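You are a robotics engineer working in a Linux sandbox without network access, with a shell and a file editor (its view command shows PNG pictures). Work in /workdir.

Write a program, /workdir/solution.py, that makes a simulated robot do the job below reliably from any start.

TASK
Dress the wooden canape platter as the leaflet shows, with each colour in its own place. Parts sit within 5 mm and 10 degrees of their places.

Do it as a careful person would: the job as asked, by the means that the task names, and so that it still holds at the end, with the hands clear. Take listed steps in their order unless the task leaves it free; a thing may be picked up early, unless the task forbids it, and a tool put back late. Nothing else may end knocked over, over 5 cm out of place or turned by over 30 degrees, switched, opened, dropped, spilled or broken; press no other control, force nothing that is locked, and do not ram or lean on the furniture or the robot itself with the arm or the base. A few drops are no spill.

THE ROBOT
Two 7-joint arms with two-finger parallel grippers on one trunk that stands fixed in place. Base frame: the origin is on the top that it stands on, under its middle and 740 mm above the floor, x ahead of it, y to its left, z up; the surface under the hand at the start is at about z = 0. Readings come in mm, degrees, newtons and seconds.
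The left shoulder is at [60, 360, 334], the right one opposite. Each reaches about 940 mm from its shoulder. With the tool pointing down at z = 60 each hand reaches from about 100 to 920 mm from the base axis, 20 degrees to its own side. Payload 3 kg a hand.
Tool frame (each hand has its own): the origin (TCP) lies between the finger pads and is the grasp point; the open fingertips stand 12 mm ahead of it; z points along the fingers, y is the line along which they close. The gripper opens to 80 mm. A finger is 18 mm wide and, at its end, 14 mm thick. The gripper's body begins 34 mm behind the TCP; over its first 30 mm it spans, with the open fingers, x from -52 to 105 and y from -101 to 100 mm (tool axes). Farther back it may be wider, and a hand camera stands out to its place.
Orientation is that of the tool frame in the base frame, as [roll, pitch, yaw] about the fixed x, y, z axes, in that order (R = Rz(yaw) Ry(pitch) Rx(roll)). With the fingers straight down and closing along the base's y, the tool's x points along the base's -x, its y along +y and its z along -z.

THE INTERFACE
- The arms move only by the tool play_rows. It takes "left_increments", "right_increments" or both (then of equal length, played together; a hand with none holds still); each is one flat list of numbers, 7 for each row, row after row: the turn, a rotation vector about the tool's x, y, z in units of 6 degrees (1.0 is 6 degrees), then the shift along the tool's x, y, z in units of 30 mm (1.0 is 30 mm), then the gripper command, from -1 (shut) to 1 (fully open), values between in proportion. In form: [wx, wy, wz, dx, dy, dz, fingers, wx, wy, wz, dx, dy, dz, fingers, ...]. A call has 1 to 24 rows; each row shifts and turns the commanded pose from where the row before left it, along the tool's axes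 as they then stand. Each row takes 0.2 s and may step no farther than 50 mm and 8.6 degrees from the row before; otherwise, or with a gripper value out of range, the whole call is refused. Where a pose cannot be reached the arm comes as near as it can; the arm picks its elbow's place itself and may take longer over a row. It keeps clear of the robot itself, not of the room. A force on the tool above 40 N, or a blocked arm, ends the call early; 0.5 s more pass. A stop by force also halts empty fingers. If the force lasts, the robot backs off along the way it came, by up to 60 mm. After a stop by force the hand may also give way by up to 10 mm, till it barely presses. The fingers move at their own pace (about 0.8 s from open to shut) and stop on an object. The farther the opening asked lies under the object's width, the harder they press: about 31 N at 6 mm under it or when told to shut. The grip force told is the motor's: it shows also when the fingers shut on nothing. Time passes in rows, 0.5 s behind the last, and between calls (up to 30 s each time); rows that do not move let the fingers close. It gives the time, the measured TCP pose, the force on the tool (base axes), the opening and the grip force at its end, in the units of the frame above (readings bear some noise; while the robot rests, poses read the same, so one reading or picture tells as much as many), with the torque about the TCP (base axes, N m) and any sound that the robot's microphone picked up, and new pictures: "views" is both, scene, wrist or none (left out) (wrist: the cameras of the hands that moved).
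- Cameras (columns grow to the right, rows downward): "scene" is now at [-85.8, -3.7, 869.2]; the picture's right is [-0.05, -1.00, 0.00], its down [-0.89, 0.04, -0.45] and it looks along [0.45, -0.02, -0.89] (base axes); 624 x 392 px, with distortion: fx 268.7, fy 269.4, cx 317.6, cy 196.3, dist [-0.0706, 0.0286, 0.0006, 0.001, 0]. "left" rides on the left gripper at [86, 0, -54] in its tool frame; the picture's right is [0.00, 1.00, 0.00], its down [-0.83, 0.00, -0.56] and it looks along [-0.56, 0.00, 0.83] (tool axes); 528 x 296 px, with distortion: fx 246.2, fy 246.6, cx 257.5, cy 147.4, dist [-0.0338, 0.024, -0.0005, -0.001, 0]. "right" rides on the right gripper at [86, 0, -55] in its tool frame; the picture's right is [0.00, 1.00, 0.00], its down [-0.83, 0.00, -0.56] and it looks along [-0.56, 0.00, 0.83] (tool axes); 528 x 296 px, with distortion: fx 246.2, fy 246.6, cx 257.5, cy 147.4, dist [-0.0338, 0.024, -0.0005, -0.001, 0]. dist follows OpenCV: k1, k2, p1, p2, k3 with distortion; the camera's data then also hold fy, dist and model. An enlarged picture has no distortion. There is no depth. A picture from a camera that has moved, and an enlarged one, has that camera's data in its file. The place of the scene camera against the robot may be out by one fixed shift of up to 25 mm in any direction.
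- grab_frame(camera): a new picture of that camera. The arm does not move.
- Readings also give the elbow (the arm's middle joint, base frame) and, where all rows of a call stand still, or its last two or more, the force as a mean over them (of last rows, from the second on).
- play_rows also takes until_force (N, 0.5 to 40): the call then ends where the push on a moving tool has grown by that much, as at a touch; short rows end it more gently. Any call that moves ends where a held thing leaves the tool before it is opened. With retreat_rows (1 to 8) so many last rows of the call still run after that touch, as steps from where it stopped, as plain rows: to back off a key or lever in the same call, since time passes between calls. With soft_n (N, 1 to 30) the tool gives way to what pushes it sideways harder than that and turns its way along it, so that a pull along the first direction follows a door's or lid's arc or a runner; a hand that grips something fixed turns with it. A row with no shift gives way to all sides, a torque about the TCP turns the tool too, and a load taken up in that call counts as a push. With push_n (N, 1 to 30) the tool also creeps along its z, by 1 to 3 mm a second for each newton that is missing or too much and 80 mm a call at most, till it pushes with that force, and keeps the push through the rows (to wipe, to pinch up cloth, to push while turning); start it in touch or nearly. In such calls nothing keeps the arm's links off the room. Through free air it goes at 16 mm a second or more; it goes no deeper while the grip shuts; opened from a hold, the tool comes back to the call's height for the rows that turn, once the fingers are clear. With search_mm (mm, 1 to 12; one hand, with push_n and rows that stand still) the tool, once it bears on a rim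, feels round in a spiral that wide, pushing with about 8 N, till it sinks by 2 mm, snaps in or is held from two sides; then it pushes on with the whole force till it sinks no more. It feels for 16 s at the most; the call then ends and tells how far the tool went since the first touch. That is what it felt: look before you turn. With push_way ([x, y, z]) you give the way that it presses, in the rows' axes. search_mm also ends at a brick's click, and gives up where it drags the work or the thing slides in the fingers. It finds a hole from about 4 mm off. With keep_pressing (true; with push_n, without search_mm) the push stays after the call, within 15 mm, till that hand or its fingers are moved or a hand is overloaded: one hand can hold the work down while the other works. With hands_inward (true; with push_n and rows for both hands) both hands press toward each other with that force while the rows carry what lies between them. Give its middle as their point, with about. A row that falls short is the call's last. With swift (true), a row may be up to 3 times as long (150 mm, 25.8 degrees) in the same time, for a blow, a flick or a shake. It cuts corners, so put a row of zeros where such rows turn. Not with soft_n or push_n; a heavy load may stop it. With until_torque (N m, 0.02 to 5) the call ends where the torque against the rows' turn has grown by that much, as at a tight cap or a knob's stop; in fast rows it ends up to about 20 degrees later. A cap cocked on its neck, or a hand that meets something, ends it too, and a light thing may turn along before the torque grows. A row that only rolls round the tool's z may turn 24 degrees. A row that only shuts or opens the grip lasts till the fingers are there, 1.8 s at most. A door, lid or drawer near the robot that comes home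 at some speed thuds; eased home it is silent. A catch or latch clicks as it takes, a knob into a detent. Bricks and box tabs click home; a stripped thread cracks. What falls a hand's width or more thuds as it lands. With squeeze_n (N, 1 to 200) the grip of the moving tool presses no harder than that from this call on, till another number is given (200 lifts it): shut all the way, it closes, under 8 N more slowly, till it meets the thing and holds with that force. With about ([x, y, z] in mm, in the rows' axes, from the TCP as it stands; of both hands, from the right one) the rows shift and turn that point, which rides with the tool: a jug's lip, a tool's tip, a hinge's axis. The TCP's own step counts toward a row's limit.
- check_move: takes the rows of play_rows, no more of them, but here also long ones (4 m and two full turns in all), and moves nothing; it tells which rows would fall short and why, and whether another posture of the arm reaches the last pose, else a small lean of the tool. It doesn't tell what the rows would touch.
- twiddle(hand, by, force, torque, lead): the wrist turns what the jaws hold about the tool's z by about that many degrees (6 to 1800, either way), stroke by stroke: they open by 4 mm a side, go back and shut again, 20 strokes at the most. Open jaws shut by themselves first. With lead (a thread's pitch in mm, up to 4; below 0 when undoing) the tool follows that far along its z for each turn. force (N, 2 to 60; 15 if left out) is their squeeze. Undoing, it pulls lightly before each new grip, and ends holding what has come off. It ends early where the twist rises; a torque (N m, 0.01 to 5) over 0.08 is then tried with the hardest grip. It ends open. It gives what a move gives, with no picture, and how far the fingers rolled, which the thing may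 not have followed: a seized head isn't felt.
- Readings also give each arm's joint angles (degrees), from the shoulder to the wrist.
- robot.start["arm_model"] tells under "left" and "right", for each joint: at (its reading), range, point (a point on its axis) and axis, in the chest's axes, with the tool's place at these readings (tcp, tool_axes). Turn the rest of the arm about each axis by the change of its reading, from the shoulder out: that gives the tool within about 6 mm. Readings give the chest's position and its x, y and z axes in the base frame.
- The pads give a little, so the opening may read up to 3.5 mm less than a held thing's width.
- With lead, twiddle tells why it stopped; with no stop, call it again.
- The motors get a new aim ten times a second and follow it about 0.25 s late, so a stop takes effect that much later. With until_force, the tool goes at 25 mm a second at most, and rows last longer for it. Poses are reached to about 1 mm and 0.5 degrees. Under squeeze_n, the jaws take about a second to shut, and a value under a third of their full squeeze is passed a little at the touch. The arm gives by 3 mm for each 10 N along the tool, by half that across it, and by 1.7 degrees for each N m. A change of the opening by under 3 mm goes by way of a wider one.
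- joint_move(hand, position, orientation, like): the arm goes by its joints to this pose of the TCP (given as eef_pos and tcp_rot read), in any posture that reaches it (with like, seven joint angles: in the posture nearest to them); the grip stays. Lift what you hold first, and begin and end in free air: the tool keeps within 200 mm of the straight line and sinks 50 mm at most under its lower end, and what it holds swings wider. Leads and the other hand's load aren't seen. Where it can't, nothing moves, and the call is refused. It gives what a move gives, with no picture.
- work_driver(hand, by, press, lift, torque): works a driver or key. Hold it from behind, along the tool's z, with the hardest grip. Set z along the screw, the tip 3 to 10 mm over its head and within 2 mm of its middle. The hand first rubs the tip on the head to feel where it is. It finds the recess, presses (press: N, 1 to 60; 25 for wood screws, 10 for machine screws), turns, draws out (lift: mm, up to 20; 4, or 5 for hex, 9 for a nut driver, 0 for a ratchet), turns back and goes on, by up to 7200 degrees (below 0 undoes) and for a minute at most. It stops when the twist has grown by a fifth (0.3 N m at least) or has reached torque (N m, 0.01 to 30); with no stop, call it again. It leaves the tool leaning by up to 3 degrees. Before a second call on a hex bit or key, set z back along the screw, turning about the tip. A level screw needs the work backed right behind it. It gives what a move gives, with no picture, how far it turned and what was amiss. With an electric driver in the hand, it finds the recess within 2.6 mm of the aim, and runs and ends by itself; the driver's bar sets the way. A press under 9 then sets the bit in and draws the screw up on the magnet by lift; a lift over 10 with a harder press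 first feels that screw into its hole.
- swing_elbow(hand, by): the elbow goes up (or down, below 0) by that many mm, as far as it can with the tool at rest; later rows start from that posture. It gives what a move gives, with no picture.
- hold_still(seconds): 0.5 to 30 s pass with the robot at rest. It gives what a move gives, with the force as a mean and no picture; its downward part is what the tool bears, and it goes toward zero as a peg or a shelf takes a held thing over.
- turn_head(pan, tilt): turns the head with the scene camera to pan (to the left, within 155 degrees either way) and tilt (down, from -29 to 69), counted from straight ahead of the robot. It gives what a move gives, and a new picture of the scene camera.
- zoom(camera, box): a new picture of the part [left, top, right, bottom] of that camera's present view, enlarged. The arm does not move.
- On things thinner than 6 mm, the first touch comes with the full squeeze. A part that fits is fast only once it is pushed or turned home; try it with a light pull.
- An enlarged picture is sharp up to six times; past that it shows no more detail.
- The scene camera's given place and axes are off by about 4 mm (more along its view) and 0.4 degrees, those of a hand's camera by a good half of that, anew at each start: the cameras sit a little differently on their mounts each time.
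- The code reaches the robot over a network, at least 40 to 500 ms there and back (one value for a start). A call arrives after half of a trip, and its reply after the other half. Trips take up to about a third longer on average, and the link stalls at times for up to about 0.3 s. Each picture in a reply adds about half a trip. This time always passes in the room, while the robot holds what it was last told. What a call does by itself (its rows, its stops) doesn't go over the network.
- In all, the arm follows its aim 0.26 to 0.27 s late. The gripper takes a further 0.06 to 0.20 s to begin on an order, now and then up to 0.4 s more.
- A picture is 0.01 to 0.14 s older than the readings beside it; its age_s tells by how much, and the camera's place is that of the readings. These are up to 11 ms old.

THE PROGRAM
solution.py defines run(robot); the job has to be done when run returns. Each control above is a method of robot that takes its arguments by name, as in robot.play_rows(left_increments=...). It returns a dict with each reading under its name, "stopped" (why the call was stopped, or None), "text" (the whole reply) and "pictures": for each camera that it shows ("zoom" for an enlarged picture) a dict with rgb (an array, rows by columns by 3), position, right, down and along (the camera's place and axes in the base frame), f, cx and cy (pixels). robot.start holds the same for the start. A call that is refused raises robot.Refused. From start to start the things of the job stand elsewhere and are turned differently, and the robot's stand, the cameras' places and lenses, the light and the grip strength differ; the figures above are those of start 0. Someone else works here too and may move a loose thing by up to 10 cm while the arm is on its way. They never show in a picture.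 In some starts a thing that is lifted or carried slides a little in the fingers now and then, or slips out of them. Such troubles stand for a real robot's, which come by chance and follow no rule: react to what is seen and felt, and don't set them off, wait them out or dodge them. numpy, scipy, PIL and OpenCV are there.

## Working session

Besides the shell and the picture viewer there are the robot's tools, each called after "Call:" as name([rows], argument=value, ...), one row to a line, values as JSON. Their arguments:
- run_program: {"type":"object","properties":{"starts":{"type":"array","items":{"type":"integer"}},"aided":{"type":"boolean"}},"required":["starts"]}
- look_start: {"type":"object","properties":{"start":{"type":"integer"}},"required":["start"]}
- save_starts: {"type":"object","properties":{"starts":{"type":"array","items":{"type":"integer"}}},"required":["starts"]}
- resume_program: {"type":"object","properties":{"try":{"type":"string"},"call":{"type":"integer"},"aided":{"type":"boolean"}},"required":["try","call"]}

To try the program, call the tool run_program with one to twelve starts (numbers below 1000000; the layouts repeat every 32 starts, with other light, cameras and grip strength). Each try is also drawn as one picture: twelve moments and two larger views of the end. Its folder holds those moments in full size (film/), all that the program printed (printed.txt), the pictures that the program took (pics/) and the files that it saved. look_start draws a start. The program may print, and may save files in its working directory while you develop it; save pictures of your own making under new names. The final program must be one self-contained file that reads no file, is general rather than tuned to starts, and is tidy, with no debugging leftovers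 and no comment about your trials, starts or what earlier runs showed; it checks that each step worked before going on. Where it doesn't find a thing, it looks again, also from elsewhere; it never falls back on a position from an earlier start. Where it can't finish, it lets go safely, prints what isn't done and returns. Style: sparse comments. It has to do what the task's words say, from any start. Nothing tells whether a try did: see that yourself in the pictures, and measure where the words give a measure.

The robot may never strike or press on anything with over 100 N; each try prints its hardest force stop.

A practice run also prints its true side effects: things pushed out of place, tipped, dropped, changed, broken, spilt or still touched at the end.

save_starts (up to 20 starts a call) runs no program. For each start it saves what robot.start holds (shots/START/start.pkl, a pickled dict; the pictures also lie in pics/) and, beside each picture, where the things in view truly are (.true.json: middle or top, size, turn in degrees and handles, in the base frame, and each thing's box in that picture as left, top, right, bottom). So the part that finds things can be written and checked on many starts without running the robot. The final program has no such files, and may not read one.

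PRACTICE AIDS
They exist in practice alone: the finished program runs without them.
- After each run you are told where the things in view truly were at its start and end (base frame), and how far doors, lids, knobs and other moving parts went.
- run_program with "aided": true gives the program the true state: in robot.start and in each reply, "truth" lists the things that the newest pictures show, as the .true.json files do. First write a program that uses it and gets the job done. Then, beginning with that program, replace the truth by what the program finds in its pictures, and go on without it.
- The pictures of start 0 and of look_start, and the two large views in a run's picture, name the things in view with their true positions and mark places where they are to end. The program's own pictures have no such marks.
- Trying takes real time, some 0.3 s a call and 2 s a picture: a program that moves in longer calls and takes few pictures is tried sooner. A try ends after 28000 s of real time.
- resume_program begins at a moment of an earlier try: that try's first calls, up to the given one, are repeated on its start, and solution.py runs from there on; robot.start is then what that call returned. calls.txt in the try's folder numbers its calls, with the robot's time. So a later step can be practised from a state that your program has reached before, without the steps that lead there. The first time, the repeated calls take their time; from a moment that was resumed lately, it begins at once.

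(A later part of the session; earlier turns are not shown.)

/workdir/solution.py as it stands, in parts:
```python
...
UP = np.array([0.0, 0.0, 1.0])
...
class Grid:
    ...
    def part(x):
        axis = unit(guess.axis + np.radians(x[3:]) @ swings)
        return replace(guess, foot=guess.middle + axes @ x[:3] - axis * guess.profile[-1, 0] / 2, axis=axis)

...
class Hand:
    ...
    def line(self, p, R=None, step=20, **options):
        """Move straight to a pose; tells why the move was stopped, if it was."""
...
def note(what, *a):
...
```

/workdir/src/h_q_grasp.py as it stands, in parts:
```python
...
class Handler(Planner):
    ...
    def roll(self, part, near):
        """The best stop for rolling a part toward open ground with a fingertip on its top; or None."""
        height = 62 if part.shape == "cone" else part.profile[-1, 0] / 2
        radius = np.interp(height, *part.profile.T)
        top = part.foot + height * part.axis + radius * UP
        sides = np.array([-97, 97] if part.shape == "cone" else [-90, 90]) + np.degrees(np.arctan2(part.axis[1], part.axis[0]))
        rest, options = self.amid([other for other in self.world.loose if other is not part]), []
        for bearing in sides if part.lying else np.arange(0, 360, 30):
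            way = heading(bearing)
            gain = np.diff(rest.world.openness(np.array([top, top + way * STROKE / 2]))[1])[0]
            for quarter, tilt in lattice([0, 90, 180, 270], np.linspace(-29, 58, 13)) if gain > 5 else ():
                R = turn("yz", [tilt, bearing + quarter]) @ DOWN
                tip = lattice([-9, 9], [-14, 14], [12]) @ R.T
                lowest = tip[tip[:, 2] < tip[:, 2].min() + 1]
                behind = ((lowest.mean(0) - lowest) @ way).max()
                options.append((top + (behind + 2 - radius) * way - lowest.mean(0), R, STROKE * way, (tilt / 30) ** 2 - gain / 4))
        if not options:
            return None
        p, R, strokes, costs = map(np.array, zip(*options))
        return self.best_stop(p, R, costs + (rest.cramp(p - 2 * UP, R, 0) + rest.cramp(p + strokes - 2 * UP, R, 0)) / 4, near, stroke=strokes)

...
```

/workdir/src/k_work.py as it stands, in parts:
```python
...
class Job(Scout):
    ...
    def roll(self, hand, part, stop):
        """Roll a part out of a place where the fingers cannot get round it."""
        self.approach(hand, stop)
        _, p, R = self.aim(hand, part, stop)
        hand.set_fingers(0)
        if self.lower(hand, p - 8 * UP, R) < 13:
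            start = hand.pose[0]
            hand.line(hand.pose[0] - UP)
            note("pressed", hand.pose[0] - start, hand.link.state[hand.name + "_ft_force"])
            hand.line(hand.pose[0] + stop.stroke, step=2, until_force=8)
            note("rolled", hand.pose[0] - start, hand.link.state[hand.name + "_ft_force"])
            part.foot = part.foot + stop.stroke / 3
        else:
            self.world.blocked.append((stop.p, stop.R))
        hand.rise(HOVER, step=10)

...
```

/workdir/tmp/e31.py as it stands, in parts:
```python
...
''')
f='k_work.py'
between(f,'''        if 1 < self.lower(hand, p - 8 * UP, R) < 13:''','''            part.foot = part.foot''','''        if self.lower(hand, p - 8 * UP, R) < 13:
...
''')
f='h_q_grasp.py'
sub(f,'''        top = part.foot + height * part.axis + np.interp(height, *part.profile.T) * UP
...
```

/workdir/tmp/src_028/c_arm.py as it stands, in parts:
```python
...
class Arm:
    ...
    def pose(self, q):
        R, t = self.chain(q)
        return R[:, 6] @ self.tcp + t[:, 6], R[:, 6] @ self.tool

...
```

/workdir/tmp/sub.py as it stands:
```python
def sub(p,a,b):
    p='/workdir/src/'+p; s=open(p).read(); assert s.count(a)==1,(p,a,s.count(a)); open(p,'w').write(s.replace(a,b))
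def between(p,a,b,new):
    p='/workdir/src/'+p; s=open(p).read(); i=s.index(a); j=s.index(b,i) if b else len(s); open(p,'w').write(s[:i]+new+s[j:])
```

```bash
cd /workdir; cat src/a_head.py src/i_hand.py src/j_job.py src/z_dev.py
```

```text
"""Dress the canape platter as its leaflet shows. Units: mm, degrees, newtons; base frame."""
from contextlib import suppress
from copy import copy
from dataclasses import dataclass, field, replace

import cv2
import numpy as np
from scipy import ndimage
from scipy.sparse.csgraph import dijkstra
from scipy.spatial.transform import Rotation

UP = np.array([0.0, 0.0, 1.0])
DOWN = np.diag([-1.0, 1.0, -1.0])
FAR = 1e4


def turn(axis, degrees):
    return Rotation.from_euler(axis, degrees, degrees=True).as_matrix()


def length(v):
    return np.sqrt((v * v).sum(-1))


def unit(v):
    return v / np.maximum(length(v), 1e-9)[..., None]


def heading(degrees):
    return np.array([np.cos(np.radians(degrees)), np.sin(np.radians(degrees)), 0.0])


def angle(a, b):
    return np.degrees(np.arccos(np.clip(a @ b, -1, 1)))


def swing(a, b):
    """The shortest turn that takes the direction a to b."""
    axis = np.cross(a, b if abs(a @ b) < 1 - 1e-10 else [0.6, 0.8, 0])
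    return Rotation.from_rotvec(unit(axis) * angle(a, b), degrees=True).as_matrix()


def ring(count):
    angles = np.arange(count) * 2 * np.pi / count
    return np.stack([np.cos(angles), np.sin(angles), 0 * angles], 1)


def lattice(*axes):
    return np.stack(np.meshgrid(*axes, indexing="ij"), -1).reshape(-1, len(axes)).astype(float)


def balls(xs, ys, zs, radius):
    centres = lattice(xs, ys, zs)
    return np.c_[centres, np.full(len(centres), radius)]


def carried(points, p, R):
    """Where points of the tool lie at each of its poses."""
    return np.einsum("nij,kj->nki", R, points) + p[:, None]


def ramp(value, low, high):
    return np.clip((value - low) / (high - low), 0, 1)


def outside(excess):
    """Signed distance to a box, from the excess over each of its pairs of faces."""
    return length(np.maximum(excess, 0)) + np.minimum(excess.max(-1), 0)


# ---------------------------------------------------------------- moving and looking

PARKED = np.array([0.0, -34, 0, 109, 0, 120, 0])
SQUEEZE = 10


class Trouble(Exception):
    """A step did not work out."""


class NoWay(Trouble):
    """The arm cannot get there; nothing has happened."""


class Slipped(Trouble):
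    def __init__(self, text, place):
        super().__init__(text)
        self.place = place * [1, 1, 0]


class Link:
    """The robot and its latest readings."""

    def __init__(self, robot):
        self.robot, self.state = robot, robot.start

    def ask(self, control, **arguments):
        try:
            return getattr(self.robot, control)(**arguments)
        except self.robot.Refused as refusal:
            raise NoWay(f"{control} was refused: {refusal}") from None

    def call(self, control, **arguments):
        self.state = self.ask(control, **arguments)
        return self.state["stopped"]


class Hand:
    def __init__(self, link, name):
        self.link, self.name, self.arm = link, name, Arm(link.state, name)
        self.grip, self.held, self.taken, self.tint = 80.0, None, None, None
        self.mount = camera_mount(link.state["pictures"][name], self.pose, self.opening)

    @property
    def pose(self):
        angles = self.link.state[f"{self.name}_tcp_rot"]
        return np.array(self.link.state[f"{self.name}_eef_pos"]), turn("xyz", angles)

    @property
    def joints(self):
        return np.array(self.link.state[f"{self.name}_joint angles"])

    @property
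    def opening(self):
        return self.link.state[f"{self.name}_opening"]

    @property
    def parked(self):
        return length(self.pose[0] - self.arm.pose(PARKED)[0][0]) < 15

    @property
    def load(self):
        """The held part in the base frame."""
        p, R = self.pose
        return self.held.moved(R, p)

    def move(self, control, **arguments):
        """Tells why the move was stopped, if it was. A part that has only shifted in the fingers counts as held."""
        stopped = self.link.call(control, **arguments)
        if self.held and stopped and "left the tool" in stopped:
            self.link.call("hold_still", seconds=1.5)
            note("left", self.opening)
        if self.held and self.opening < 5:
            kind, self.held = self.held.kind, None
            raise Slipped(f"the {kind} slipped out of the fingers", self.pose[0])
        return stopped

    def rows(self, rows, **options):
        flat = [float(value) for row in rows for value in (*row, self.grip / 40 - 1)]
        return self.move("play_rows", **{f"{self.name}_increments": flat}, **options)

    def line(self, p, R=None, step=20, **options):
        """Move straight to a pose; tells why the move was stopped, if it was."""
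        here, axes = self.pose
        spin = np.zeros(3) if R is None else Rotation.from_matrix(axes.T @ R).as_rotvec(degrees=True)
        count = int(min(max(length(p - here) / step, length(spin) / 5) + 1, 24))
        rows = []
        for _ in range(count):
            rows.append([*(spin / count / 6), *((p - here) @ axes / count / 30)])
            axes = axes @ Rotation.from_rotvec(spin / count, degrees=True).as_matrix()
        return self.rows(rows, **options)

    def rise(self, by, step=20):
        if stopped := self.line(self.pose[0] + by * UP, step=step):
            raise Trouble(stopped)

    def set_fingers(self, opening):
        if abs(min(opening, 80) - self.grip) > 0.5:
            self.grip = min(opening, 80)
            self.rows([np.zeros(6)] * 2, squeeze_n=SQUEEZE)

    def joint_move(self, goal):
        """Go straight through joint space, in steps short enough to leave the robot no other way."""
        start = self.joints
        if np.abs(goal - start).max() < 0.3:
            return
        for q in np.linspace(start, goal, int(np.abs((goal - start) / [40, 40, 50, 40, 70, 70, 120]).max()) + 2)[1:]:
            (p,), (R,) = self.arm.pose(q)
            try:
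                stopped = self.move("joint_move", hand=self.name, position=p.tolist(), like=q.tolist(),
                                    orientation=Rotation.from_matrix(R).as_euler("xyz", degrees=True).tolist())
            except NoWay:  # rows go where the robot refuses to plan by its joints
                poses = zip(*self.arm.pose(np.linspace(self.joints, q, 6)[1:]))
                stopped = next(filter(None, (self.line(*pose) for pose in poses)), None)
                if not stopped and length(self.pose[0] - p) > 5:
                    raise
            if stopped:
                raise Trouble(stopped)

    def view(self):
        picture = self.link.ask("grab_frame", camera=self.name)["pictures"][self.name]
        view = View(picture, self.pose, self.opening, self.mount, self.tint)
        if self.tint is None:
            self.tint = view.tint
        return view

    def enlarged(self, view, point, radius):
        """An enlarged picture of what lies around a point in this hand's present view."""
        middle, half = view.project(point), radius * view.focal / length(view.position - point)
        box = np.clip([middle - half, middle + half], 0, view.open.shape[::-1]).astype(int)
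        picture = self.link.ask("zoom", camera=self.name, box=box.ravel().tolist())["pictures"]["zoom"]
        return View(picture, self.pose, self.opening, (self.mount[0], self.pose[1].T @ camera_axes(picture)), self.tint)


# ---------------------------------------------------------------- getting about

class Scout:
    """Brings the hands and their cameras to where they are needed; one arm works while the other is parked."""

    def __init__(self, robot):
        self.link = Link(robot)
        self.hands = [Hand(self.link, name) for name in ("left", "right")]
        self.world = None

    def other(self, hand):
        return self.hands[1 - self.hands.index(hand)]

    def planner(self, hand):
        return Handler(self.world, hand.arm, self.other(hand).arm, PARKED)

    def change_cost(self, hand):
        return 0 if self.other(hand).parked else 1.5

    def travel(self, hand, goal):
        other = self.other(hand)
        if goal is not PARKED and not other.parked:
            self.travel(other, PARKED)
        way = Planner(self.world, hand.arm, other.arm, other.joints).way(hand.joints, goal, hand.opening, hand.held)
        if way is None:
            raise NoWay("there is no free way")
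        for q in way:
            hand.joint_move(q)

    def view(self, hand):
        """A picture of the table, less what the arms, the tall things and the held part hide of it."""
        view = hand.view()
        for solid in self.world.hulls():
            view.hide(solid)
        for each in self.hands:
            body = np.c_[each.arm.body(each.joints)[0], each.arm.radii + 5]
            for k in range(len(body) - (4 if each is hand else 1)):
                view.hide(body[k:k + 2])
        return view.without([hand.load] if hand.held else [])

    def look(self, target, distance, hands=None, wanted=None):
        """A picture of the target by whichever hand gets it most easily."""
        for tries, scale in ((2, 1), (6, 1.3), (6, 1.8)):
            options = [(cost + self.change_cost(hand), hand, q) for hand in hands or self.hands for cost, q
                       in self.planner(hand).looks(target, distance * scale, hand.mount, hand.joints, wanted, tries)]
            for _, hand, q in sorted(options, key=lambda option: option[0])[:3]:
                try:
                    self.travel(hand, q)
                except NoWay:
                    continue
                if not hand.held:
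                    hand.set_fingers(80)
                return self.view(hand)
        raise NoWay("no camera can be brought over that place")

    def take_in_room(self):
        for hand in self.hands:
            hand.set_fingers(80)
            hand.rise(max(480 - hand.pose[0][2], 0), step=35)
            hand.joint_move(PARKED)
        views = [hand.view() for hand in self.hands]
        back, right = find_walls(views)
        leaflets = find_leaflets(views, back, right)
        platter, _ = find_platter(views, (back - 640, right + 250), (leaflets[0][0] - 60, right + 950))
        self.world = world = World(back - 5, right, leaflets, platter)
        for view in views:
            for solid in world.hulls():
                view.hide(solid)
            world.note_table(view)

    def locate_platter(self, hands=None):
        """Find the platter's place anew from above; tells how far it has moved, and gives the last picture."""
        world, before = self.world, self.world.platter
        for reach, distance in ((130, 290), (300, 450), (500, 560)):
            corners = on_platter(world.platter, lattice(np.linspace(-150, 150, 7), [-70, 70], [DECK]))
            views = []
            for group in hands or [self.hands]:
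                with suppress(NoWay):
                    views.append(self.look(corners.mean(0), distance, group, corners))
            if not views:
                continue
            platter, share = world.fit_platter(views)
            if share < 0.55 or not platter_shows(views[-1].without(world.loose + world.placed), platter):
                platter, share = find_platter(views, world.platter[:2] - reach, world.platter[:2] + reach)
                note("platter found anew", platter, share)
                if share < 0.5:
                    continue
            moved = length(on_platter(platter, [(-108, 0, 0), (108, 0, 0)]) - on_platter(before, [(-108, 0, 0), (108, 0, 0)])).max()
            note("platter", platter, round(share, 2), moved)
            if hands or moved > 2.5:
                world.platter = platter
            for view in views:
                world.note_table(view)
            return moved, views[-1]
        raise Trouble("the platter is not to be found")

    def search(self, enough, around=None):
        """Look over the table until enough() holds: first around a given point, then the most hidden part."""
        world = self.world
        grid = Grid((world.back - 880, world.right + 30), (world.back - 30, world.right + 1250), 20)
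        cells = grid.points + 12 * UP
        unseen = np.min([screen.distance(cells) for screen in world.screens()], 0) > 0
        likely = Block([world.back - 760, world.right + 110, -FAR], [FAR, world.right + 1080, FAR]).distance(cells) < 0
        weight = 0.15 + likely + (0 if around is None else 10 * (length(cells - around) < 200))
        while unseen.any() and not enough():
            crowd = ndimage.gaussian_filter(unseen * weight, 5, mode="constant") * unseen
            target = cells.reshape(-1, 3)[crowd.argmax()]
            with suppress(NoWay):
                view = self.look(target, 420, wanted=cells[unseen & (weight > 0.3 * crowd.max())])
                world.take_stock(view)
                in_sight = view.at(cv2.erode(view.open, np.ones((15, 15)), borderValue=0), cells) > 0.99
                unseen &= ~(in_sight & (length(cells - view.position) < SHARP))
            unseen &= length(cells - target) > 50


import pickle, time, traceback
np.set_printoptions(precision=1, suppress=True, linewidth=200)
LOG, LINES, JOB, T0 = [], [], [], time.time()
KIND = {'tart shell': 'tart', 'beetroot cup': 'beetroot', 'cucumber cup': 'cucumber', 'mozzarella pearl': 'mozzarella', 'cherry tomato': 'tomato', 'salmon cone': 'salmon', 'avocado cone': 'avocado'}
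_print = print
def log(*a):
    LINES.append(f"[{JOB[0].link.state['clock']:.0f}s v{len(LOG) - 1}] " + " ".join(str(x) for x in a) if JOB else str(a))
def print(*a):
    log("PRINT", *a); _print(*a)
def _dev_view(self):
    reply = self.link.robot.grab_frame(camera=self.name)
    picture = reply["pictures"][self.name]
    view = View(picture, self.pose, self.opening, self.mount, self.tint)
    if self.tint is None:
        self.tint = view.tint
    if LOG: LOG[-1]["open"] = np.packbits(LOG[-1].pop("view").open > 0)
    LOG.append(dict(pic={k: v for k, v in picture.items() if k != "rgb"}, hand=self.name, r={k: v for k, v in self.link.state.items() if k not in ("pictures", "arm_model")}, truth=reply.get("truth"), mount=self.mount, tint=self.tint, view=view, notes=[]))
    return view
Hand.view = _dev_view
_call = Link.call
def _dev_call(self, control, **a):
    try:
        s = _call(self, control, **a)
    except Trouble as e:
        log("REFUSED", str(e)[:12], np.round(self.state[a["hand"] + "_joint angles"]) if "like" in a else "", np.round(a.get("like", 0)), np.round(a.get("position", 0))); raise
    if time.time() - T0 > 6000: raise RuntimeError("dev time limit")
    if control == "joint_move":
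        d = np.array(self.state[a["hand"] + "_joint angles"]) - a["like"]
        if np.abs(d).max() > 8 and abs(d[0] + d[2]) + np.abs(d[3:]).max() > 8: log("posture", a["hand"], np.round(a["like"]), np.round(d))
    if s and "as was asked" not in s: log("stopped", control, s[:150])
    if "short" in self.state["text"]: log("short", control, [l for l in self.state["text"].split("\n") if "short" in l][0][:200])
    return s
Link.call = _dev_call
_init = Job.__init__
def _dev_init(self, robot):
    _init(self, robot); JOB.append(self)
Job.__init__ = _dev_init
def _true(part):
    T = [t for t in LOG[-1]["truth"] or [] if KIND.get(t["name"]) == part.kind]
    if not T: return None
    t = min(T, key=lambda t: length(part.middle - t["centre"]))
    return t
def _cmp(part):
    t = _true(part)
    return "" if t is None or length(part.middle - t["centre"]) > 60 else f"err {part.middle - t['centre']} true tilt {t.get('tilt')} yaw {t.get('yaw')}"
def _ty(part): return f"tilt {angle(part.axis, UP):.1f} yaw {np.degrees(np.arctan2(part.axis[1], part.axis[0])):.1f}"
def note(what, *a):
    if what in ("hover", "held", "placed"):
        part = a[0]; extra = ""
        LOG[-1]["notes"].append((what, part.kind, part.foot, part.axis))
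        if what == "held":
            p, R = a[2].pose; prior = a[2].held.moved(R, p)
            LOG[-1]["notes"].append(("prior", part.kind, prior.foot, prior.axis))
            extra = f"| shift(tool) {(part.middle - prior.middle) @ R} prior {_ty(prior)} {_cmp(prior)[:24]} open {a[2].opening} s0 {a[3]:.2f}"
        if what == "placed": extra = f"| off {part.middle - a[2].middle}"
        log(what, part.kind, LOG[-1]["hand"], part.middle, _ty(part), f"score {part.score:.2f}", _cmp(part), extra)
    elif what == "stock":
        log("platter", a[0].platter, [(t["centre"], t["yaw"]) for e in LOG for t in e["truth"] or [] if "platter" in t["name"]][-1:])
        for p in a[0].loose: log("  stock", p.kind, p.middle, _ty(p), f"{p.score:.2f} {p.seen_from:.0f}")
    else:
        log(what, *a)
_run = run
def run(robot):
    t0 = time.time()
    try:
        _run(robot)
    except Exception:
        _print(traceback.format_exc()[-700:]); log(traceback.format_exc())
    finally:
        log("real", round(time.time() - t0), "cpu", round(time.process_time()), "MB", __import__("resource").getrusage(0).ru_maxrss // 1024)
        open("log.txt", "w").write("\n".join(LINES) + "\n")
        LOG[-1]["open"] = np.packbits(LOG[-1].pop("view").open > 0)
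        w = JOB[0].world
        pickle.dump(dict(log=LOG, room=(w.back, w.right, w.leaflets, w.platter), wood=w.wood, trays=w.from_tray, clutter=w.from_clutter), open("out.pkl", "wb"))
```

```bash
cd /workdir; cat src/b_things.py src/g_world.py; cat tmp/x_roll.py; cat tmp/sub.py
```

```text
# ---------------------------------------------------------------- the things

SHAPE = {"tart": "tart", "beetroot": "cup", "cucumber": "cup", "mozzarella": "ball", "tomato": "ball",
         "salmon": "cone", "avocado": "cone"}

# Rows of (height, radius) from foot to top.
PROFILE = {
    "tart": np.array([(0, 19.1), (14.5, 24.6)]),
    "cup": np.array([(0, 14.4), (21, 14.4)]),
    "ball": np.array([(10.5 - 11.3 * np.cos(a), 11.3 * np.sin(a)) for a in np.linspace(0.42, 3.0, 8)]),
    "cone": np.array([(0, 2.6), (67, 15.6), (80, 12), (90, 1)]),
}

# The platter's own frame: x along it, y toward its ridge.
COLUMNS = (-108, -36, 36, 108)
RECESS, HOLE, DECK, RIDGE = -30, 44, 20, 48

# The leaflet's steps in their order: the row, the height of the parts' feet and of the rim
# that they sit in, and what goes in each column.
STEPS = [(RECESS, 15, 20, ("tart", "tart", "tart", "tart")),
         (RECESS, 19, 30, ("beetroot", "cucumber", "beetroot", "cucumber")),
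         (RECESS, 36, 40, ("mozzarella", "tomato", "mozzarella", "tomato")),
         (HOLE, 22, 49, ("salmon", "avocado", "avocado", "salmon"))]


def on_platter(platter, local):
    return np.asarray(local, float) @ turn("z", platter[2]).T + [platter[0], platter[1], 0]


@dataclass(eq=False)
class Part:
    kind: str
    foot: np.ndarray
    axis: np.ndarray = field(default_factory=UP.copy)
    hidden_under: float = -FAR
    score: float = 0.0
    seen_from: float = FAR

    @property
    def shape(self):
        return SHAPE[self.kind]

    @property
    def profile(self):
        return PROFILE[self.shape]

    @property
    def middle(self):
        return self.foot + self.axis * self.profile[-1, 0] / 2

    @property
    def width(self):
        return 2 * self.profile[:, 1].max()

    @property
    def lying(self):
        return self.axis[2] < 0.8

    @property
    def bottom(self):
        heights, radii = self.profile.T
        return (self.foot[2] + heights * self.axis[2] - radii * length(self.axis[:2])).min()

    def moved(self, R, shift):
        return Part(self.kind, R @ self.foot + shift, R @ self.axis)

    def reversed(self):
        return replace(self, foot=2 * self.middle - self.foot, axis=-self.axis)

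    def distance(self, points):
        heights, radii = self.profile.T
        along = (points - self.foot) @ self.axis
        across = length(points - self.foot - along[..., None] * self.axis)
        ends = np.maximum(heights[0] - along, along - heights[-1])
        return outside(np.stack([across - np.interp(along, heights, radii), ends], -1))

    def balls(self):
        """The part's bulk as rows of (x, y, z, radius)."""
        if self.shape == "tart":
            local = np.c_[17 * ring(8) + [0, 0, 8], np.full(8, 8)]
        elif self.shape == "cone":
            local = np.array([(0, 0, h, 2.6 + 0.19 * h) for h in (3, 11, 21, 34, 50, 70)])
        else:
            local = np.array([(0, 0, 11, self.width / 2)])
        return np.c_[local[:, :3] @ swing(UP, self.axis).T + self.foot, local[:, 3]]


@dataclass(eq=False)
class Slot:
    kind: str
    local: tuple
    rim: float
    filled: bool = False


class Block:
    """The space between pairs of faces; the columns of axes are their normals."""

    def __init__(self, low, high, origin=(0, 0, 0), axes=np.eye(3)):
        self.low, self.high, self.origin, self.axes = np.array(low), np.array(high), np.array(origin), axes

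    def distance(self, points):
        local = (points - self.origin) @ self.axes
        return outside(np.maximum(self.low - local, local - self.high))


class Column:
    def __init__(self, x, y, radius, top):
        self.at, self.radius, self.top = np.array([x, y]), radius, top

    def distance(self, points):
        return outside(np.stack([length(points[..., :2] - self.at) - self.radius, points[..., 2] - self.top], -1))


LEAFLET_HALF, LEAFLET_SLOPE = 211, np.array([np.sin(np.radians(25)), 0, np.cos(np.radians(25))])


def leaflet_block(leaflet):
    """A leaflet with its supports; leaflet is (x, y, yaw) of the middle of its foot."""
    faces = np.stack([np.cross([0, 1, 0], LEAFLET_SLOPE), [0, 1, 0], UP], 1)
    return Block([0, -LEAFLET_HALF, -FAR], [FAR, LEAFLET_HALF, 270], [*leaflet[:2], 0], turn("z", leaflet[2]) @ faces)


def platter_blocks(platter):
    place = [*platter[:2], 0], turn("z", platter[2])
    return [Block([-150, -70, -FAR], [150, 70, DECK], *place), Block([-140, 26, -FAR], [140, 62, RIDGE], *place)]


# ---------------------------------------------------------------- what stands in the way

TRAY_FLOOR, TRAY, CLUTTER = 4, 12, 42  # the heights of a tray's floor and rim, and of whatever else stands about
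STAND = [Block([-105, y - 105, -FAR], [45, y + 105, 140]) for y in (-360, 360)]
STAND += [Column(60, y, radius, top) for y in (-360, 360) for radius, top in ((99, 150), (75, 334))]
STAND += [Column(-25, 0, 78, 40), Block([-95, -32, -FAR], [62, 32, 120]), Block([-120, -45, -FAR], [0, 45, FAR])]
STAND_HULLS = [balls([-100, 60], [y - 95, y + 95], [0, 60], 0) for y in (-360, 360)]
STAND_HULLS += [np.r_[balls([60], [y], [0], 76), balls([60], [y], [160, 260, 334], 66)] for y in (-360, 360)]
STAND_HULLS += [balls([-60], [0], np.arange(0, 900, 60), 36), balls([-60, 35], [0], [100], 30)]


class World:
    def __init__(self, back, right, leaflets, platter):
        self.back, self.right, self.leaflets, self.platter = back, right, leaflets, platter
        self.loose, self.blocked, self.tumbled = [], [], set()
        self.steps = [[Slot(kind, (x, y, z), rim) for x, kind in zip(COLUMNS, kinds)] for y, z, rim, kinds in STEPS]
        self.slots = sum(self.steps, [])
        self.grid = Grid((back - 900, right), (back, right + 1300), 4)
        self.wood = self.from_tray = self.from_clutter = np.zeros(self.grid.points.shape[:2], np.float32)
        self.doubt = np.full(self.wood.shape, FAR)

    def place(self, slot):
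        return Part(slot.kind, on_platter(self.platter, slot.local), hidden_under=slot.rim)

    def stacks(self):
        """For each place on the platter, its uppermost filled slot and the slot that comes next; None where there is none."""
        for place in dict.fromkeys(slot.local[:2] for slot in self.slots):
            stack = [None] + [slot for slot in self.slots if slot.local[:2] == place] + [None]
            count = sum(slot.filled for slot in stack[1:-1])
            yield stack[count], stack[count + 1]

    @property
    def placed(self):
        return [self.place(slot) for slot in self.slots if slot.filled]

    def lacking(self):
        """The kinds of which fewer parts are known than are still needed."""
        needed = [slot.kind for slot in self.slots if not slot.filled]
        return {kind for kind in needed if needed.count(kind) > sum(part.kind == kind for part in self.loose)}

    def screens(self):
        return STAND + [leaflet_block(leaflet) for leaflet in self.leaflets]

    def hulls(self):
        """The tall things that block the view, each as a few balls."""
        corners = [np.array([0, side * LEAFLET_HALF, 0]) + edge * step for side in (-1, 1)
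                   for edge in (296 * LEAFLET_SLOPE, np.array([193, 0, 0])) for step in np.linspace(0, 1, 5)]
        return STAND_HULLS + [np.c_[on_platter(leaflet, corners), np.zeros(len(corners))] for leaflet in self.leaflets]

    def ground(self, point):
        """The height of the platter, tray or table at a point."""
        if platter_blocks(self.platter)[0].distance(point * [1, 1, 0]) < -5:
            return DECK
        return TRAY_FLOOR if self.grid.look_up(self.from_tray, point) < 0 else 0

    def floor(self, point):
        """The height at which a part's foot would stand there."""
        for top, upcoming in self.stacks():
            if top and upcoming and length((self.place(top).foot - point)[:2]) < 18:
                return upcoming.local[2]
        return min(self.ground(point) + 0.5, DECK - 2)

    def fit_platter(self, views):
        """The platter's place near the one last known, and how well it fits; a cone stands in for the hole that it fills."""
        cones = [slot for slot in self.steps[-1] if slot.filled]
        holes = [slot.local[0] for slot in self.steps[-1] if not slot.filled]

        def outline(platter, view):
            parts = [replace(self.place(slot), foot=on_platter(platter, slot.local)) for slot in cones]
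            return platter_outline(platter, view, holes) + [part_outline(part, view)[0] for part in parts]

        views = [view.without(self.loose + [part for part in self.placed if part.shape != "cone"]) for view in views]
        platter, shares = fit_outline(views, outline, self.platter, [5, 5, 2], [6, 3, 2])
        return platter, shares.min()

    def take_stock(self, view):
        """Bring the loose parts up to date with what this picture shows."""
        grid = Grid(np.maximum(view.position[:2] - 520, self.grid.low),
                    np.minimum(view.position[:2] + 520, self.grid.points[-1, -1, :2]), 2.5)
        whole, view = view, view.without(self.placed)
        found = [part for part in find_parts(view, grid, self.floor, self.tumbled)
                 if part.seen_from < SHARP and all(screen.distance(part.middle) > 0 for screen in self.screens())]
        for old in [part for part in self.loose if part.shape == "cup" and part.lying]:  # its outline hides which end is open
            found = [new.reversed() if new.kind == old.kind and new.lying and new.axis @ old.axis < 0 else new for new in found]
        for old in list(self.loose):
            near = length(old.middle - view.position) < max(1.2 * old.seen_from, 380)
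            twins = [new for new in found if new.kind == old.kind and old.distance(new.middle) < 10]
            in_sight = view.sees(old.balls()[:, None, :3] + (6 if twins else 20) * ring(6)).all()
            if near and (in_sight or any(new.score > 0.7 for new in twins)):
                self.loose.remove(old)
            else:
                found = [new for new in found if new not in twins]
        self.loose += found
        if self.placed and (lost := self.lacking() - {"tart"}):
            for part in find_parts(whole, grid, self.floor, self.tumbled, lost):
                known = [other for other in self.loose + self.placed if other.kind == part.kind]
                if part.score > 0.6 and part.seen_from < 400 and all(other.distance(part.middle) > 12 for other in known):
                    self.loose.append(part)
        self.note_table(view)

    def note_table(self, view):
        """Map the bare table; each cell keeps what the steepest and nearest recent picture showed."""
        view, cells = view.without(self.loose + self.placed), self.grid.points
        doubt = 0.02 * length(cells - view.position) + 30 * length((cells - view.position)[..., :2]) / view.position[2]
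        better = view.sees(cells) & (doubt < self.doubt)
        self.wood = np.where(better, view.at(np.maximum(view.like("table"), view.like("shaded table")), cells), self.wood)
        under = np.zeros_like(better)
        for part in self.loose:
            near = length(cells - part.middle) < 90
            under[near] |= part.distance(cells[near] + part.middle[2] * UP) < 6
        self.doubt = np.where(under, FAR, np.where(better, doubt, self.doubt + 0.3))
        covered = (self.wood < 0.5) & ~under & (platter_blocks(self.platter)[0].distance(cells) > 8)
        known, trays = self.doubt < FAR, np.zeros_like(covered)
        for yaw in range(0, 90, 5):
            square = lattice(*[np.arange(-64, 65, 2)] * 2, [0]) @ turn("z", yaw)
            bare, taken = (self.grid.mean(known & mask, square) for mask in (~covered, covered))
            trays |= self.grid.mean((bare < 0.012) & (taken > 0.35) & (self.grid.mean(known | under, square) > 0.7), square) > 1e-4
        trays &= covered | under | ~known
        clutter = ndimage.binary_opening(covered & ~trays, np.ones((3, 3)))
        self.from_tray, self.from_clutter = self.grid.distance(trays), self.grid.distance(clutter)

    def from_low(self, points, plan, height):
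        return outside(np.stack([self.grid.look_up(plan, points), points[..., 2] - height], -1))

    def room(self, centres, radii, among=None, floor=True):
        """How far each ball is from the nearest thing; those marked among may go down into trays and clutter."""
        x, y, z = np.moveaxis(centres, -1, 0)
        nearest = np.minimum(np.minimum(z if floor else FAR, self.back - x), y - self.right)
        other_job = Block([self.back - 600, self.leaflets[1][1] - 140, -FAR], [FAR, FAR, 150])
        for thing in self.screens() + [other_job]:
            nearest = np.minimum(nearest, thing.distance(centres))
        down = z - radii < 150
        if down.any():
            points = centres[down]
            gaps = np.minimum(self.from_low(points, self.from_tray, TRAY), self.from_low(points, self.from_clutter, CLUTTER))
            if among is not None:
                gaps[np.broadcast_to(among, down.shape)[down]] = FAR
            for thing in platter_blocks(self.platter):
                gaps = np.minimum(gaps, thing.distance(points))
            sizes = np.broadcast_to(radii, down.shape)[down]
            for part in self.loose + self.placed:
                near = length(points - part.middle) - sizes < 80
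                if near.any():
                    gaps[near] = np.minimum(gaps[near], part.distance(points[near]))
            nearest[down] = np.minimum(nearest[down], gaps)
        return nearest - radii

    def openness(self, spots):
        """For spots on the table, the free space around them, and their worth as a place to pick from."""
        clear, tall = (np.minimum(self.room(spots * [1, 1, 0] + z * UP, 0, floor=False), most) for z, most in ((12, 90), (130, 170)))
        return clear, clear + 0.4 * tall

FOCUS = {(272, -158): ("tomato", 180, -370), (368, -78): ("tomato", 177, -364), (263, -6): ("salmon", 489, 175), (390, 0): ("salmon", 487, 179), (386, 8): ("avocado", 547, 180)}
def _focus(self):
    self.take_in_room(); self.locate_platter([[hand] for hand in self.hands]); world = self.world
    kind, x, y = FOCUS[min(FOCUS, key=lambda k: length(world.platter[:2] - k))]; at = np.array([x, y, 12.])
    world.take_stock(self.look(at, 420))
    if not any(length(p.middle - at) < 20 for p in world.loose):
        kind, at = "mozzarella", np.array([367, -286, 15.]); world.take_stock(self.look(at, 420))
    slot = next(s for s in world.slots if s.kind == kind)
    for _ in range(7):
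        try:
            part = min((p for p in world.loose if p.kind == kind), key=lambda p: length(p.middle - at))
            self.failed_at.append(part.middle)
            part, hand, stop = self.study(part, world.place(slot))
            if stop is None: print("none"); continue
            if stop.stroke is not None: self.roll(hand, part, stop); continue
            self.pick_up(hand, part, stop); self.put_aside(hand); return
        except Trouble as t:
            self.recover(t)
Job.dress = _focus
def sub(p,a,b):
    p='/workdir/src/'+p; s=open(p).read(); assert s.count(a)==1,(p,a,s.count(a)); open(p,'w').write(s.replace(a,b))
def between(p,a,b,new):
    p='/workdir/src/'+p; s=open(p).read(); i=s.index(a); j=s.index(b,i) if b else len(s); open(p,'w').write(s[:i]+new+s[j:])
```

```bash
cd /workdir; python - <<'E'
import sys; sys.path.insert(0,'tmp')
from sub import *
between('k_work.py','            start = hand.pose[0]\n','            part.foot = part.foot + stop.stroke / 3',
'''            hand.line(hand.pose[0] + stop.stroke / 2, step=1.5, push_n=2, push_way=(-UP @ R).tolist())
            note("pressed", hand.pose[0] - p, hand.link.state[hand.name + "_ft_force"])
            hand.line(hand.pose[0] + stop.stroke / 2, step=2, until_force=8)
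            note("rolled", hand.pose[0] - p, hand.link.state[hand.name + "_ft_force"])
''')
sub('h_q_grasp.py','if gain > 5 else ()','if gain > 2 else ()')
E
./build.sh dev; cat tmp/x_roll.py >> solution.py; cat src/c_arm.py src/d_view.py
```

```text
1911 solution.py

# ---------------------------------------------------------------- the arm's shape and reach

# The gripper without its fingers, as balls (x, y, z, radius) in the tool frame.
PALM = np.vstack([
    balls([-10, 10], np.linspace(-91, 91, 13), [-45], 11),
    balls([0], np.linspace(-80, 80, 7), [-62, -95], 27),
    balls([-20, 20], [-40, 0, 40], [-60], 13),
    balls([-43], [-10, 10], [-53, -75], 11),
    balls([91], [-5, 5], [-58], 14), balls([83], [0], [-65], 17), balls([55], [0], [-78], 12),
    balls([0], [-75, 75], [-128], 27),
    balls([0], [0], [-130, -165], 46),
])


def fingers(opening):
    one = np.vstack([balls([-5.5, 0, 5.5], [3.5, 11], [8.5, 2, -4], 3.6),
                     balls([-5.5, 5.5], [16], [-13], 5), balls([-6, 6], [21.5], [-21, -29], 5.5),
                     balls([-6, 6], [12], [-29], 5.5)])
    one[:, 1] += opening / 2
    return np.vstack([one, one * [1, -1, 1, 1]])


class Arm:
    """Kinematics of one arm for many postures at once; joint angles in degrees."""

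    def __init__(self, start, name):
        model, chest = start["arm_model"][name], np.array(start["chest position"])
        self.name, self.at = name, np.array(model["at"])
        self.low, self.high = np.array(model["range"]).T
        self.points, self.axes = np.array(model["point"]) + chest, unit(np.array(model["axis"]))
        self.tcp, self.tool = np.array(model["tcp"]) + chest, np.array(model["tool_axes"]).T
        self.cross = np.array([np.cross(np.eye(3), a) for a in self.axes])
        shoulder, _, upper, elbow, wrist, _, flange = self.points
        a, self.side = self.axes, np.sign(shoulder[1])
        fore, plate = a[4] * np.sign((wrist - elbow) @ a[4]), -self.side * a[5]
        links = [(1, shoulder + s * a[1], 62) for s in (-68, 0, 68)]
        links += [(2, shoulder + s * (upper - shoulder), 64) for s in (0.3, 0.55, 0.8)]
        links += [(3, elbow + s * a[3], 60) for s in (-55, 0, 55)]
        links += [(4, wrist - s * fore, 60) for s in (350, 300, 240, 180)]
        links += [(4, wrist - s * fore + t * plate, 50) for s, t in ((120, 65), (60, 80), (0, 80))]
        links += [(5, wrist, 56), (5, flange - 100 * self.tool[:, 2], 50), (5, flange - 145 * self.tool[:, 2], 48)]
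        self.link = np.array([k for k, _, _ in links])
        self.centres = np.array([c for _, c, _ in links])
        self.radii = np.array([r for _, _, r in links], float)

    def chain(self, q):
        """Rotation and shift of every link, from where it lay at the model's reading."""
        angle = np.radians(np.atleast_2d(q) - self.at)[:, :, None, None]
        own = np.eye(3) + np.sin(angle) * self.cross + (1 - np.cos(angle)) * (self.cross @ self.cross)
        R, t = np.empty_like(own), np.empty(own.shape[:3])
        last_R, last_t = np.eye(3), np.zeros(3)
        for k, point in enumerate(self.points):
            R[:, k] = last_R @ own[:, k]
            t[:, k] = last_t + last_R @ point - R[:, k] @ point
            last_R, last_t = R[:, k], t[:, k]
        return R, t

    def pose(self, q):
        R, t = self.chain(q)
        return R[:, 6] @ self.tcp + t[:, 6], R[:, 6] @ self.tool

    def body(self, q):
        R, t = self.chain(q)
        return np.einsum("nkij,kj->nki", R[:, self.link], self.centres) + t[:, self.link]

    def own_room(self, body, hand, radii):
        """How far the hand's balls and the wrist stay from the links above them."""
        def gap(centres, sizes, count):
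            apart = length(centres[:, :, None] - body[:, None, :count]) - sizes[:, None] - self.radii[:count]
            return apart.min((1, 2))
        return np.minimum(gap(hand, radii, 13), gap(body[:, 13:], self.radii[13:], 6))

    def solve(self, p, R, q, rounds=30, ease=0.0):
        """Postures near q for the tool poses (p, R), and which of them reach theirs."""
        q = np.array(q, float)
        for i in range(rounds + 1):
            links, shifts = self.chain(q)
            tcp = links[:, 6] @ self.tcp + shifts[:, 6]
            miss = Rotation.from_matrix(R @ (links[:, 6] @ self.tool).transpose(0, 2, 1)).as_rotvec()
            error = np.c_[(p - tcp) / 300, miss]
            if i == rounds:
                return q, np.abs(error).max(1) < 0.003
            axes = np.einsum("nkij,kj->nki", links, self.axes)
            points = np.einsum("nkij,kj->nki", links, self.points) + shifts
            J = np.concatenate([np.cross(axes, tcp[:, None] - points) / 300, axes], 2).transpose(0, 2, 1)
            push = np.exp((self.low - q) / 15) - np.exp((q - self.high) / 15)
            push = push * (ease if i < rounds - 5 else 0.0)
            wanted = (error - np.einsum("nij,nj->ni", J, push))[:, :, None]
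            step = push + np.einsum("nij,ni->nj", J, np.linalg.solve(J @ J.transpose(0, 2, 1) + 1e-3 * np.eye(6), wanted)[:, :, 0])
            step *= np.minimum(1, 0.5 / np.maximum(np.abs(step).max(1, keepdims=True), 1e-9))
            q = np.clip(q + np.degrees(step), self.low, self.high)


# ---------------------------------------------------------------- pictures

def tints(rgb):
    """Red less green, green less blue, and brightness; shade changes the first two little."""
    r, g, b = np.moveaxis(rgb.astype(np.float32), -1, 0)
    return np.stack([r - g, g - b, (r + g + b) / 3], -1)


def table_tint(rgb, guess=None):
    """The table's colour in this picture: the commonest one near the guess."""
    colours = cv2.blur(tints(rgb), (3, 3))[::2, ::2].reshape(-1, 3)
    a, b, light = colours.T
    if guess is None:
        usable = (light > 65) & (light < 190)
        guess = np.median(colours[usable & (a > 5) & (b > 0.8 * a) & (a + b > np.percentile((a + b)[usable], 55))], 0)
    for radius in (14, 12, 10):
        near = (light > 55) & (light < 190) & (np.hypot(a - guess[0], b - guess[1]) < radius)
        if near.mean() > 0.03:
            guess = np.median(colours[near], 0)
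    return guess


# Colours as they differ from the table's: hue, its tolerance, and the least and greatest strength.
COLOUR = {"tart": (60, 28, 16, FAR), "avocado": (124, 16, 28, FAR), "cucumber": (160, 22, 20, FAR),
          "salmon": (-4, 17, 27, 66), "tomato": (-10, 16, 62, FAR), "beetroot": (-56, 34, 38, FAR),
          "mozzarella": (218, 24, 10, 28), "table": (0, FAR, 0, 10)}


def likeness(kind, colour):
    """How well each colour fits a kind of thing, from 0 to 1."""
    hue, tolerance, least, most = COLOUR[kind]
    a, b, light = np.moveaxis(colour, -1, 0)
    strength, off = np.hypot(a, b), np.abs((np.degrees(np.arctan2(b, a)) - hue + 180) % 360 - 180)
    like = ramp(off, tolerance + 4, tolerance - 4) * ramp(strength, 1.12 * most, 0.88 * most)
    like *= ramp(strength, 0.8 * least - 1, 1.2 * least)
    return like * ramp(light, 35, 55) if kind in ("table", "mozzarella", "salmon") else like


def read(image, pixels):
    """Values between pixel centres; zero outside the picture."""
    flat = pixels.reshape(-1, 2).astype(np.float32)
    rows = np.resize(flat, (len(flat) // 1024 + 1, 1024, 2))
    values = cv2.remap(image, rows, None, cv2.INTER_LINEAR).reshape(-1, *image.shape[2:])
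    return values[:len(flat)].reshape(pixels.shape[:-1] + image.shape[2:])


class View:
    """A hand camera's picture. tool and mount are (position, axes): of the tool, and of the camera on it."""

    def __init__(self, picture, tool, opening, mount, tint):
        self.focal = np.array([picture["f"], picture.get("fy", picture["f"])])
        self.middle = np.array([picture["cx"], picture["cy"]])
        self.lens = picture.get("dist", np.zeros(5))
        self.tool, self.opening = tool, opening
        self.position, self.axes = tool[0] + tool[1] @ mount[0], tool[1] @ mount[1]
        self.tint = table_tint(picture["rgb"], tint)
        self.raw = cv2.GaussianBlur(tints(picture["rgb"]), (0, 0), 0.6)
        self.colour, light = self.raw.copy(), self.raw[..., 2:]
        self.colour[..., :2] -= self.tint[:2] * (1 - np.exp(-light / 25))
        self.colour[..., :2] *= 120 / (np.minimum(light, 110) + 30)
        self.open = np.ones(self.colour.shape[:2], np.float32)
        for finger in np.split(fingers(opening), 2):
            pad = finger[:, 2] > -6
            for piece in (finger[pad], finger[~pad | (np.abs(finger[:, 1]) > opening / 2 + 8)]):
                self.hide(np.c_[piece[:, :3] @ tool[1].T + tool[0], piece[:, 3]])
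        self.unmasked = self.open.copy()

    def project(self, points):
        local = (points - self.position) @ self.axes
        depth = np.maximum(local[..., 2], 1e-3)
        x, y = np.clip(local[..., 0] / depth, -20, 20), np.clip(local[..., 1] / depth, -20, 20)
        k1, k2, p1, p2, k3 = self.lens
        r = np.minimum(x * x + y * y, 1.7)
        grow = 1 + r * (k1 + r * (k2 + r * k3))
        bent = [x * grow + 2 * p1 * x * y + p2 * (r + 2 * x * x), y * grow + p1 * (r + 2 * y * y) + 2 * p2 * x * y]
        return np.stack(bent, -1) * self.focal + self.middle

    def hide(self, solid):
        """Mark what lies behind the hull of these balls as out of sight."""
        solid = solid[(solid[:, :3] - self.position) @ self.axes[:, 2] > 1.2 * solid[:, 3] + 20]
        if len(solid):
            ray = unit(solid[:, :3] - self.position)
            across = unit(np.cross(ray, self.axes[:, 0]))
            rims = ring(10)[:, :2] @ np.stack([across, np.cross(ray, across)], 1) * (solid[:, 3, None, None] + 1.5)
            pixels = self.project(solid[:, None, :3] + rims).reshape(-1, 2)
            cv2.fillConvexPoly(self.open, cv2.convexHull(pixels.round().astype(np.int32)), 0)

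    def without(self, parts):
        view = copy(self)
        view.open = self.open.copy()
        for part in parts:
            view.hide(part.balls() + [0, 0, 0, 1])
        return view

    def at(self, image, points):
        return read(image, self.project(points))

    def sees(self, points):
        return self.at(self.open, points) > 0.99

    def like(self, kind):
        light = self.colour[..., 2] / np.float32(self.tint[2])
        if kind == "dark":
            return ramp(light, 0.72, 0.55) * (1 - 0.5 * self.like("table"))
        if kind == "paper":
            return ramp(light, 0.9, 1.1) * (1 - self.like("table"))
        if kind == "shaded table":
            tone = (self.raw[..., 0] + 1j * self.raw[..., 1]) / complex(*self.tint[:2]) * (self.tint[2] + 25) / (self.raw[..., 2] + 25)
            return ramp(tone.real, 0.85, 1.05) * ramp(np.abs(np.angle(tone)), 0.45, 0.35) * ramp(light, 1.05, 0.9)
        if kind == "mozzarella on steel":  # it is a little yellower than the tray around it
            yellow = np.clip(4 * self.colour[..., 1] + 200, 0, 255)
            return self.like("mozzarella") * ramp(yellow - cv2.medianBlur(yellow.astype(np.uint8), 41), 6, 16)
        return likeness(kind, self.colour)


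def find_edges(view, points, tangents, inward, span, kind):
    """Search across a model's outline for the picture's edge: its pixel, normal and strength.

    inward holds points on the side of the edge that has the colour of kind, or is the darker one.
    """
    pixels = view.project(points)
    normals = unit(view.project(points + 0.5 * tangents) - pixels)[:, ::-1] * [1, -1]
    normals *= np.sign(((pixels - view.project(inward)) * normals).sum(1))[:, None]
    steps = np.arange(-span - 3, span + 3.01, 0.5)
    lines = pixels[:, None] + steps[:, None] * normals[:, None]
    colour = read(view.colour, lines)
    slope = ndimage.gaussian_filter1d(read(view.raw, lines), 1.2, axis=1, order=1) * 2
    if kind == "dark":
        strength = 60 * slope[..., 2] / (colour[..., 2] + 20)
    else:
        like, pale = likeness(kind, colour), kind == "mozzarella"
        if SHAPE[kind] == "cone":
            like = np.maximum(like, likeness("tart", colour))
        inner, outer = np.maximum(np.roll(like, 3, 1), np.roll(like, 5, 1)), np.roll(like, -4, 1)
        if kind == "tart":  # the glare of a tray fades pastry to the table's colour
            wood = likeness("table", colour)
            inner = np.maximum(inner, 0.6 * np.roll(wood, 4, 1) * (1 - np.roll(wood, -4, 1)))
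        strength = length(slope * [1, 1, 1 if pale else 0.2]) * inner * (1 - (0.8 if pale else 0.9) * outer)
        if pale:  # against steel, the edge is where the yellow falls off
            strength -= 4 * inner * outer * ndimage.gaussian_filter1d(colour[..., 1], 1.2, axis=1, order=1)
    strength *= read(view.open, lines) > 0.99
    peak = (strength * (1 - 0.4 * (steps / (span + 2)) ** 2))[:, 6:-6].argmax(1) + 6
    before, best, after = (strength[np.arange(len(peak)), peak + k] for k in (-1, 0, 1))
    shift = np.clip(0.5 * (before - after) / np.minimum(before + after - 2 * best, -1e-6), -1, 1)
    return pixels + (steps[peak] + 0.5 * shift)[:, None] * normals, normals, best


def fit_outline(views, outline, start, slack, spans):
    """Fit a model to edges. Gives its numbers and, for each view, the share of its outline that was met.

    outline(numbers, view) lists pieces (points, tangents, inward points, kind), with zero tangents
    where the outline is not to be seen. slack is how far each number is expected to stray from start;
    spans are the widths of the search, in pixels.
    """
    start, slack = np.array(start, float), np.array(slack, float)
    x, each = np.zeros(len(start)), np.eye(len(start))

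    def pieces(x):
        return [(k, *piece) for k, view in enumerate(views) for piece in outline(start + x * slack, view)]

    def misses(model):
        return ((np.concatenate([views[k].project(points) for k, points, *_ in model]) - pixels) * normals).sum(1)

    for span in spans:
        model = pieces(x)
        found = [(*find_edges(views[k], points, tangents, inward, span, kind), tangents.any(1),
                  views[k].sees(points), np.full(len(points), k)) for k, points, tangents, inward, kind in model]
        pixels, normals, strength, facing, seen, owner = (np.concatenate(column) for column in zip(*found))
        good = facing & seen & (strength > 2.5)
        miss = misses(model)
        slopes = np.stack([misses(pieces(x + 0.01 * way)) - miss for way in each], 1) / 0.01
        for soft in np.geomspace(span, 0.3 + 0.12 * span, 6):
            weighted = slopes.T * good / (1 + (miss / soft) ** 2)
            step = -np.linalg.solve(weighted @ slopes + each, weighted @ miss + x)
            x, miss = x + step, miss + slopes @ step
    met, in_sight, whole = (np.bincount(owner, mask) for mask in (good & (np.abs(miss) < 0.65 * span), facing & seen, facing))
    return start + x * slack, met / np.maximum(in_sight, 0.3 * whole + 1)
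```

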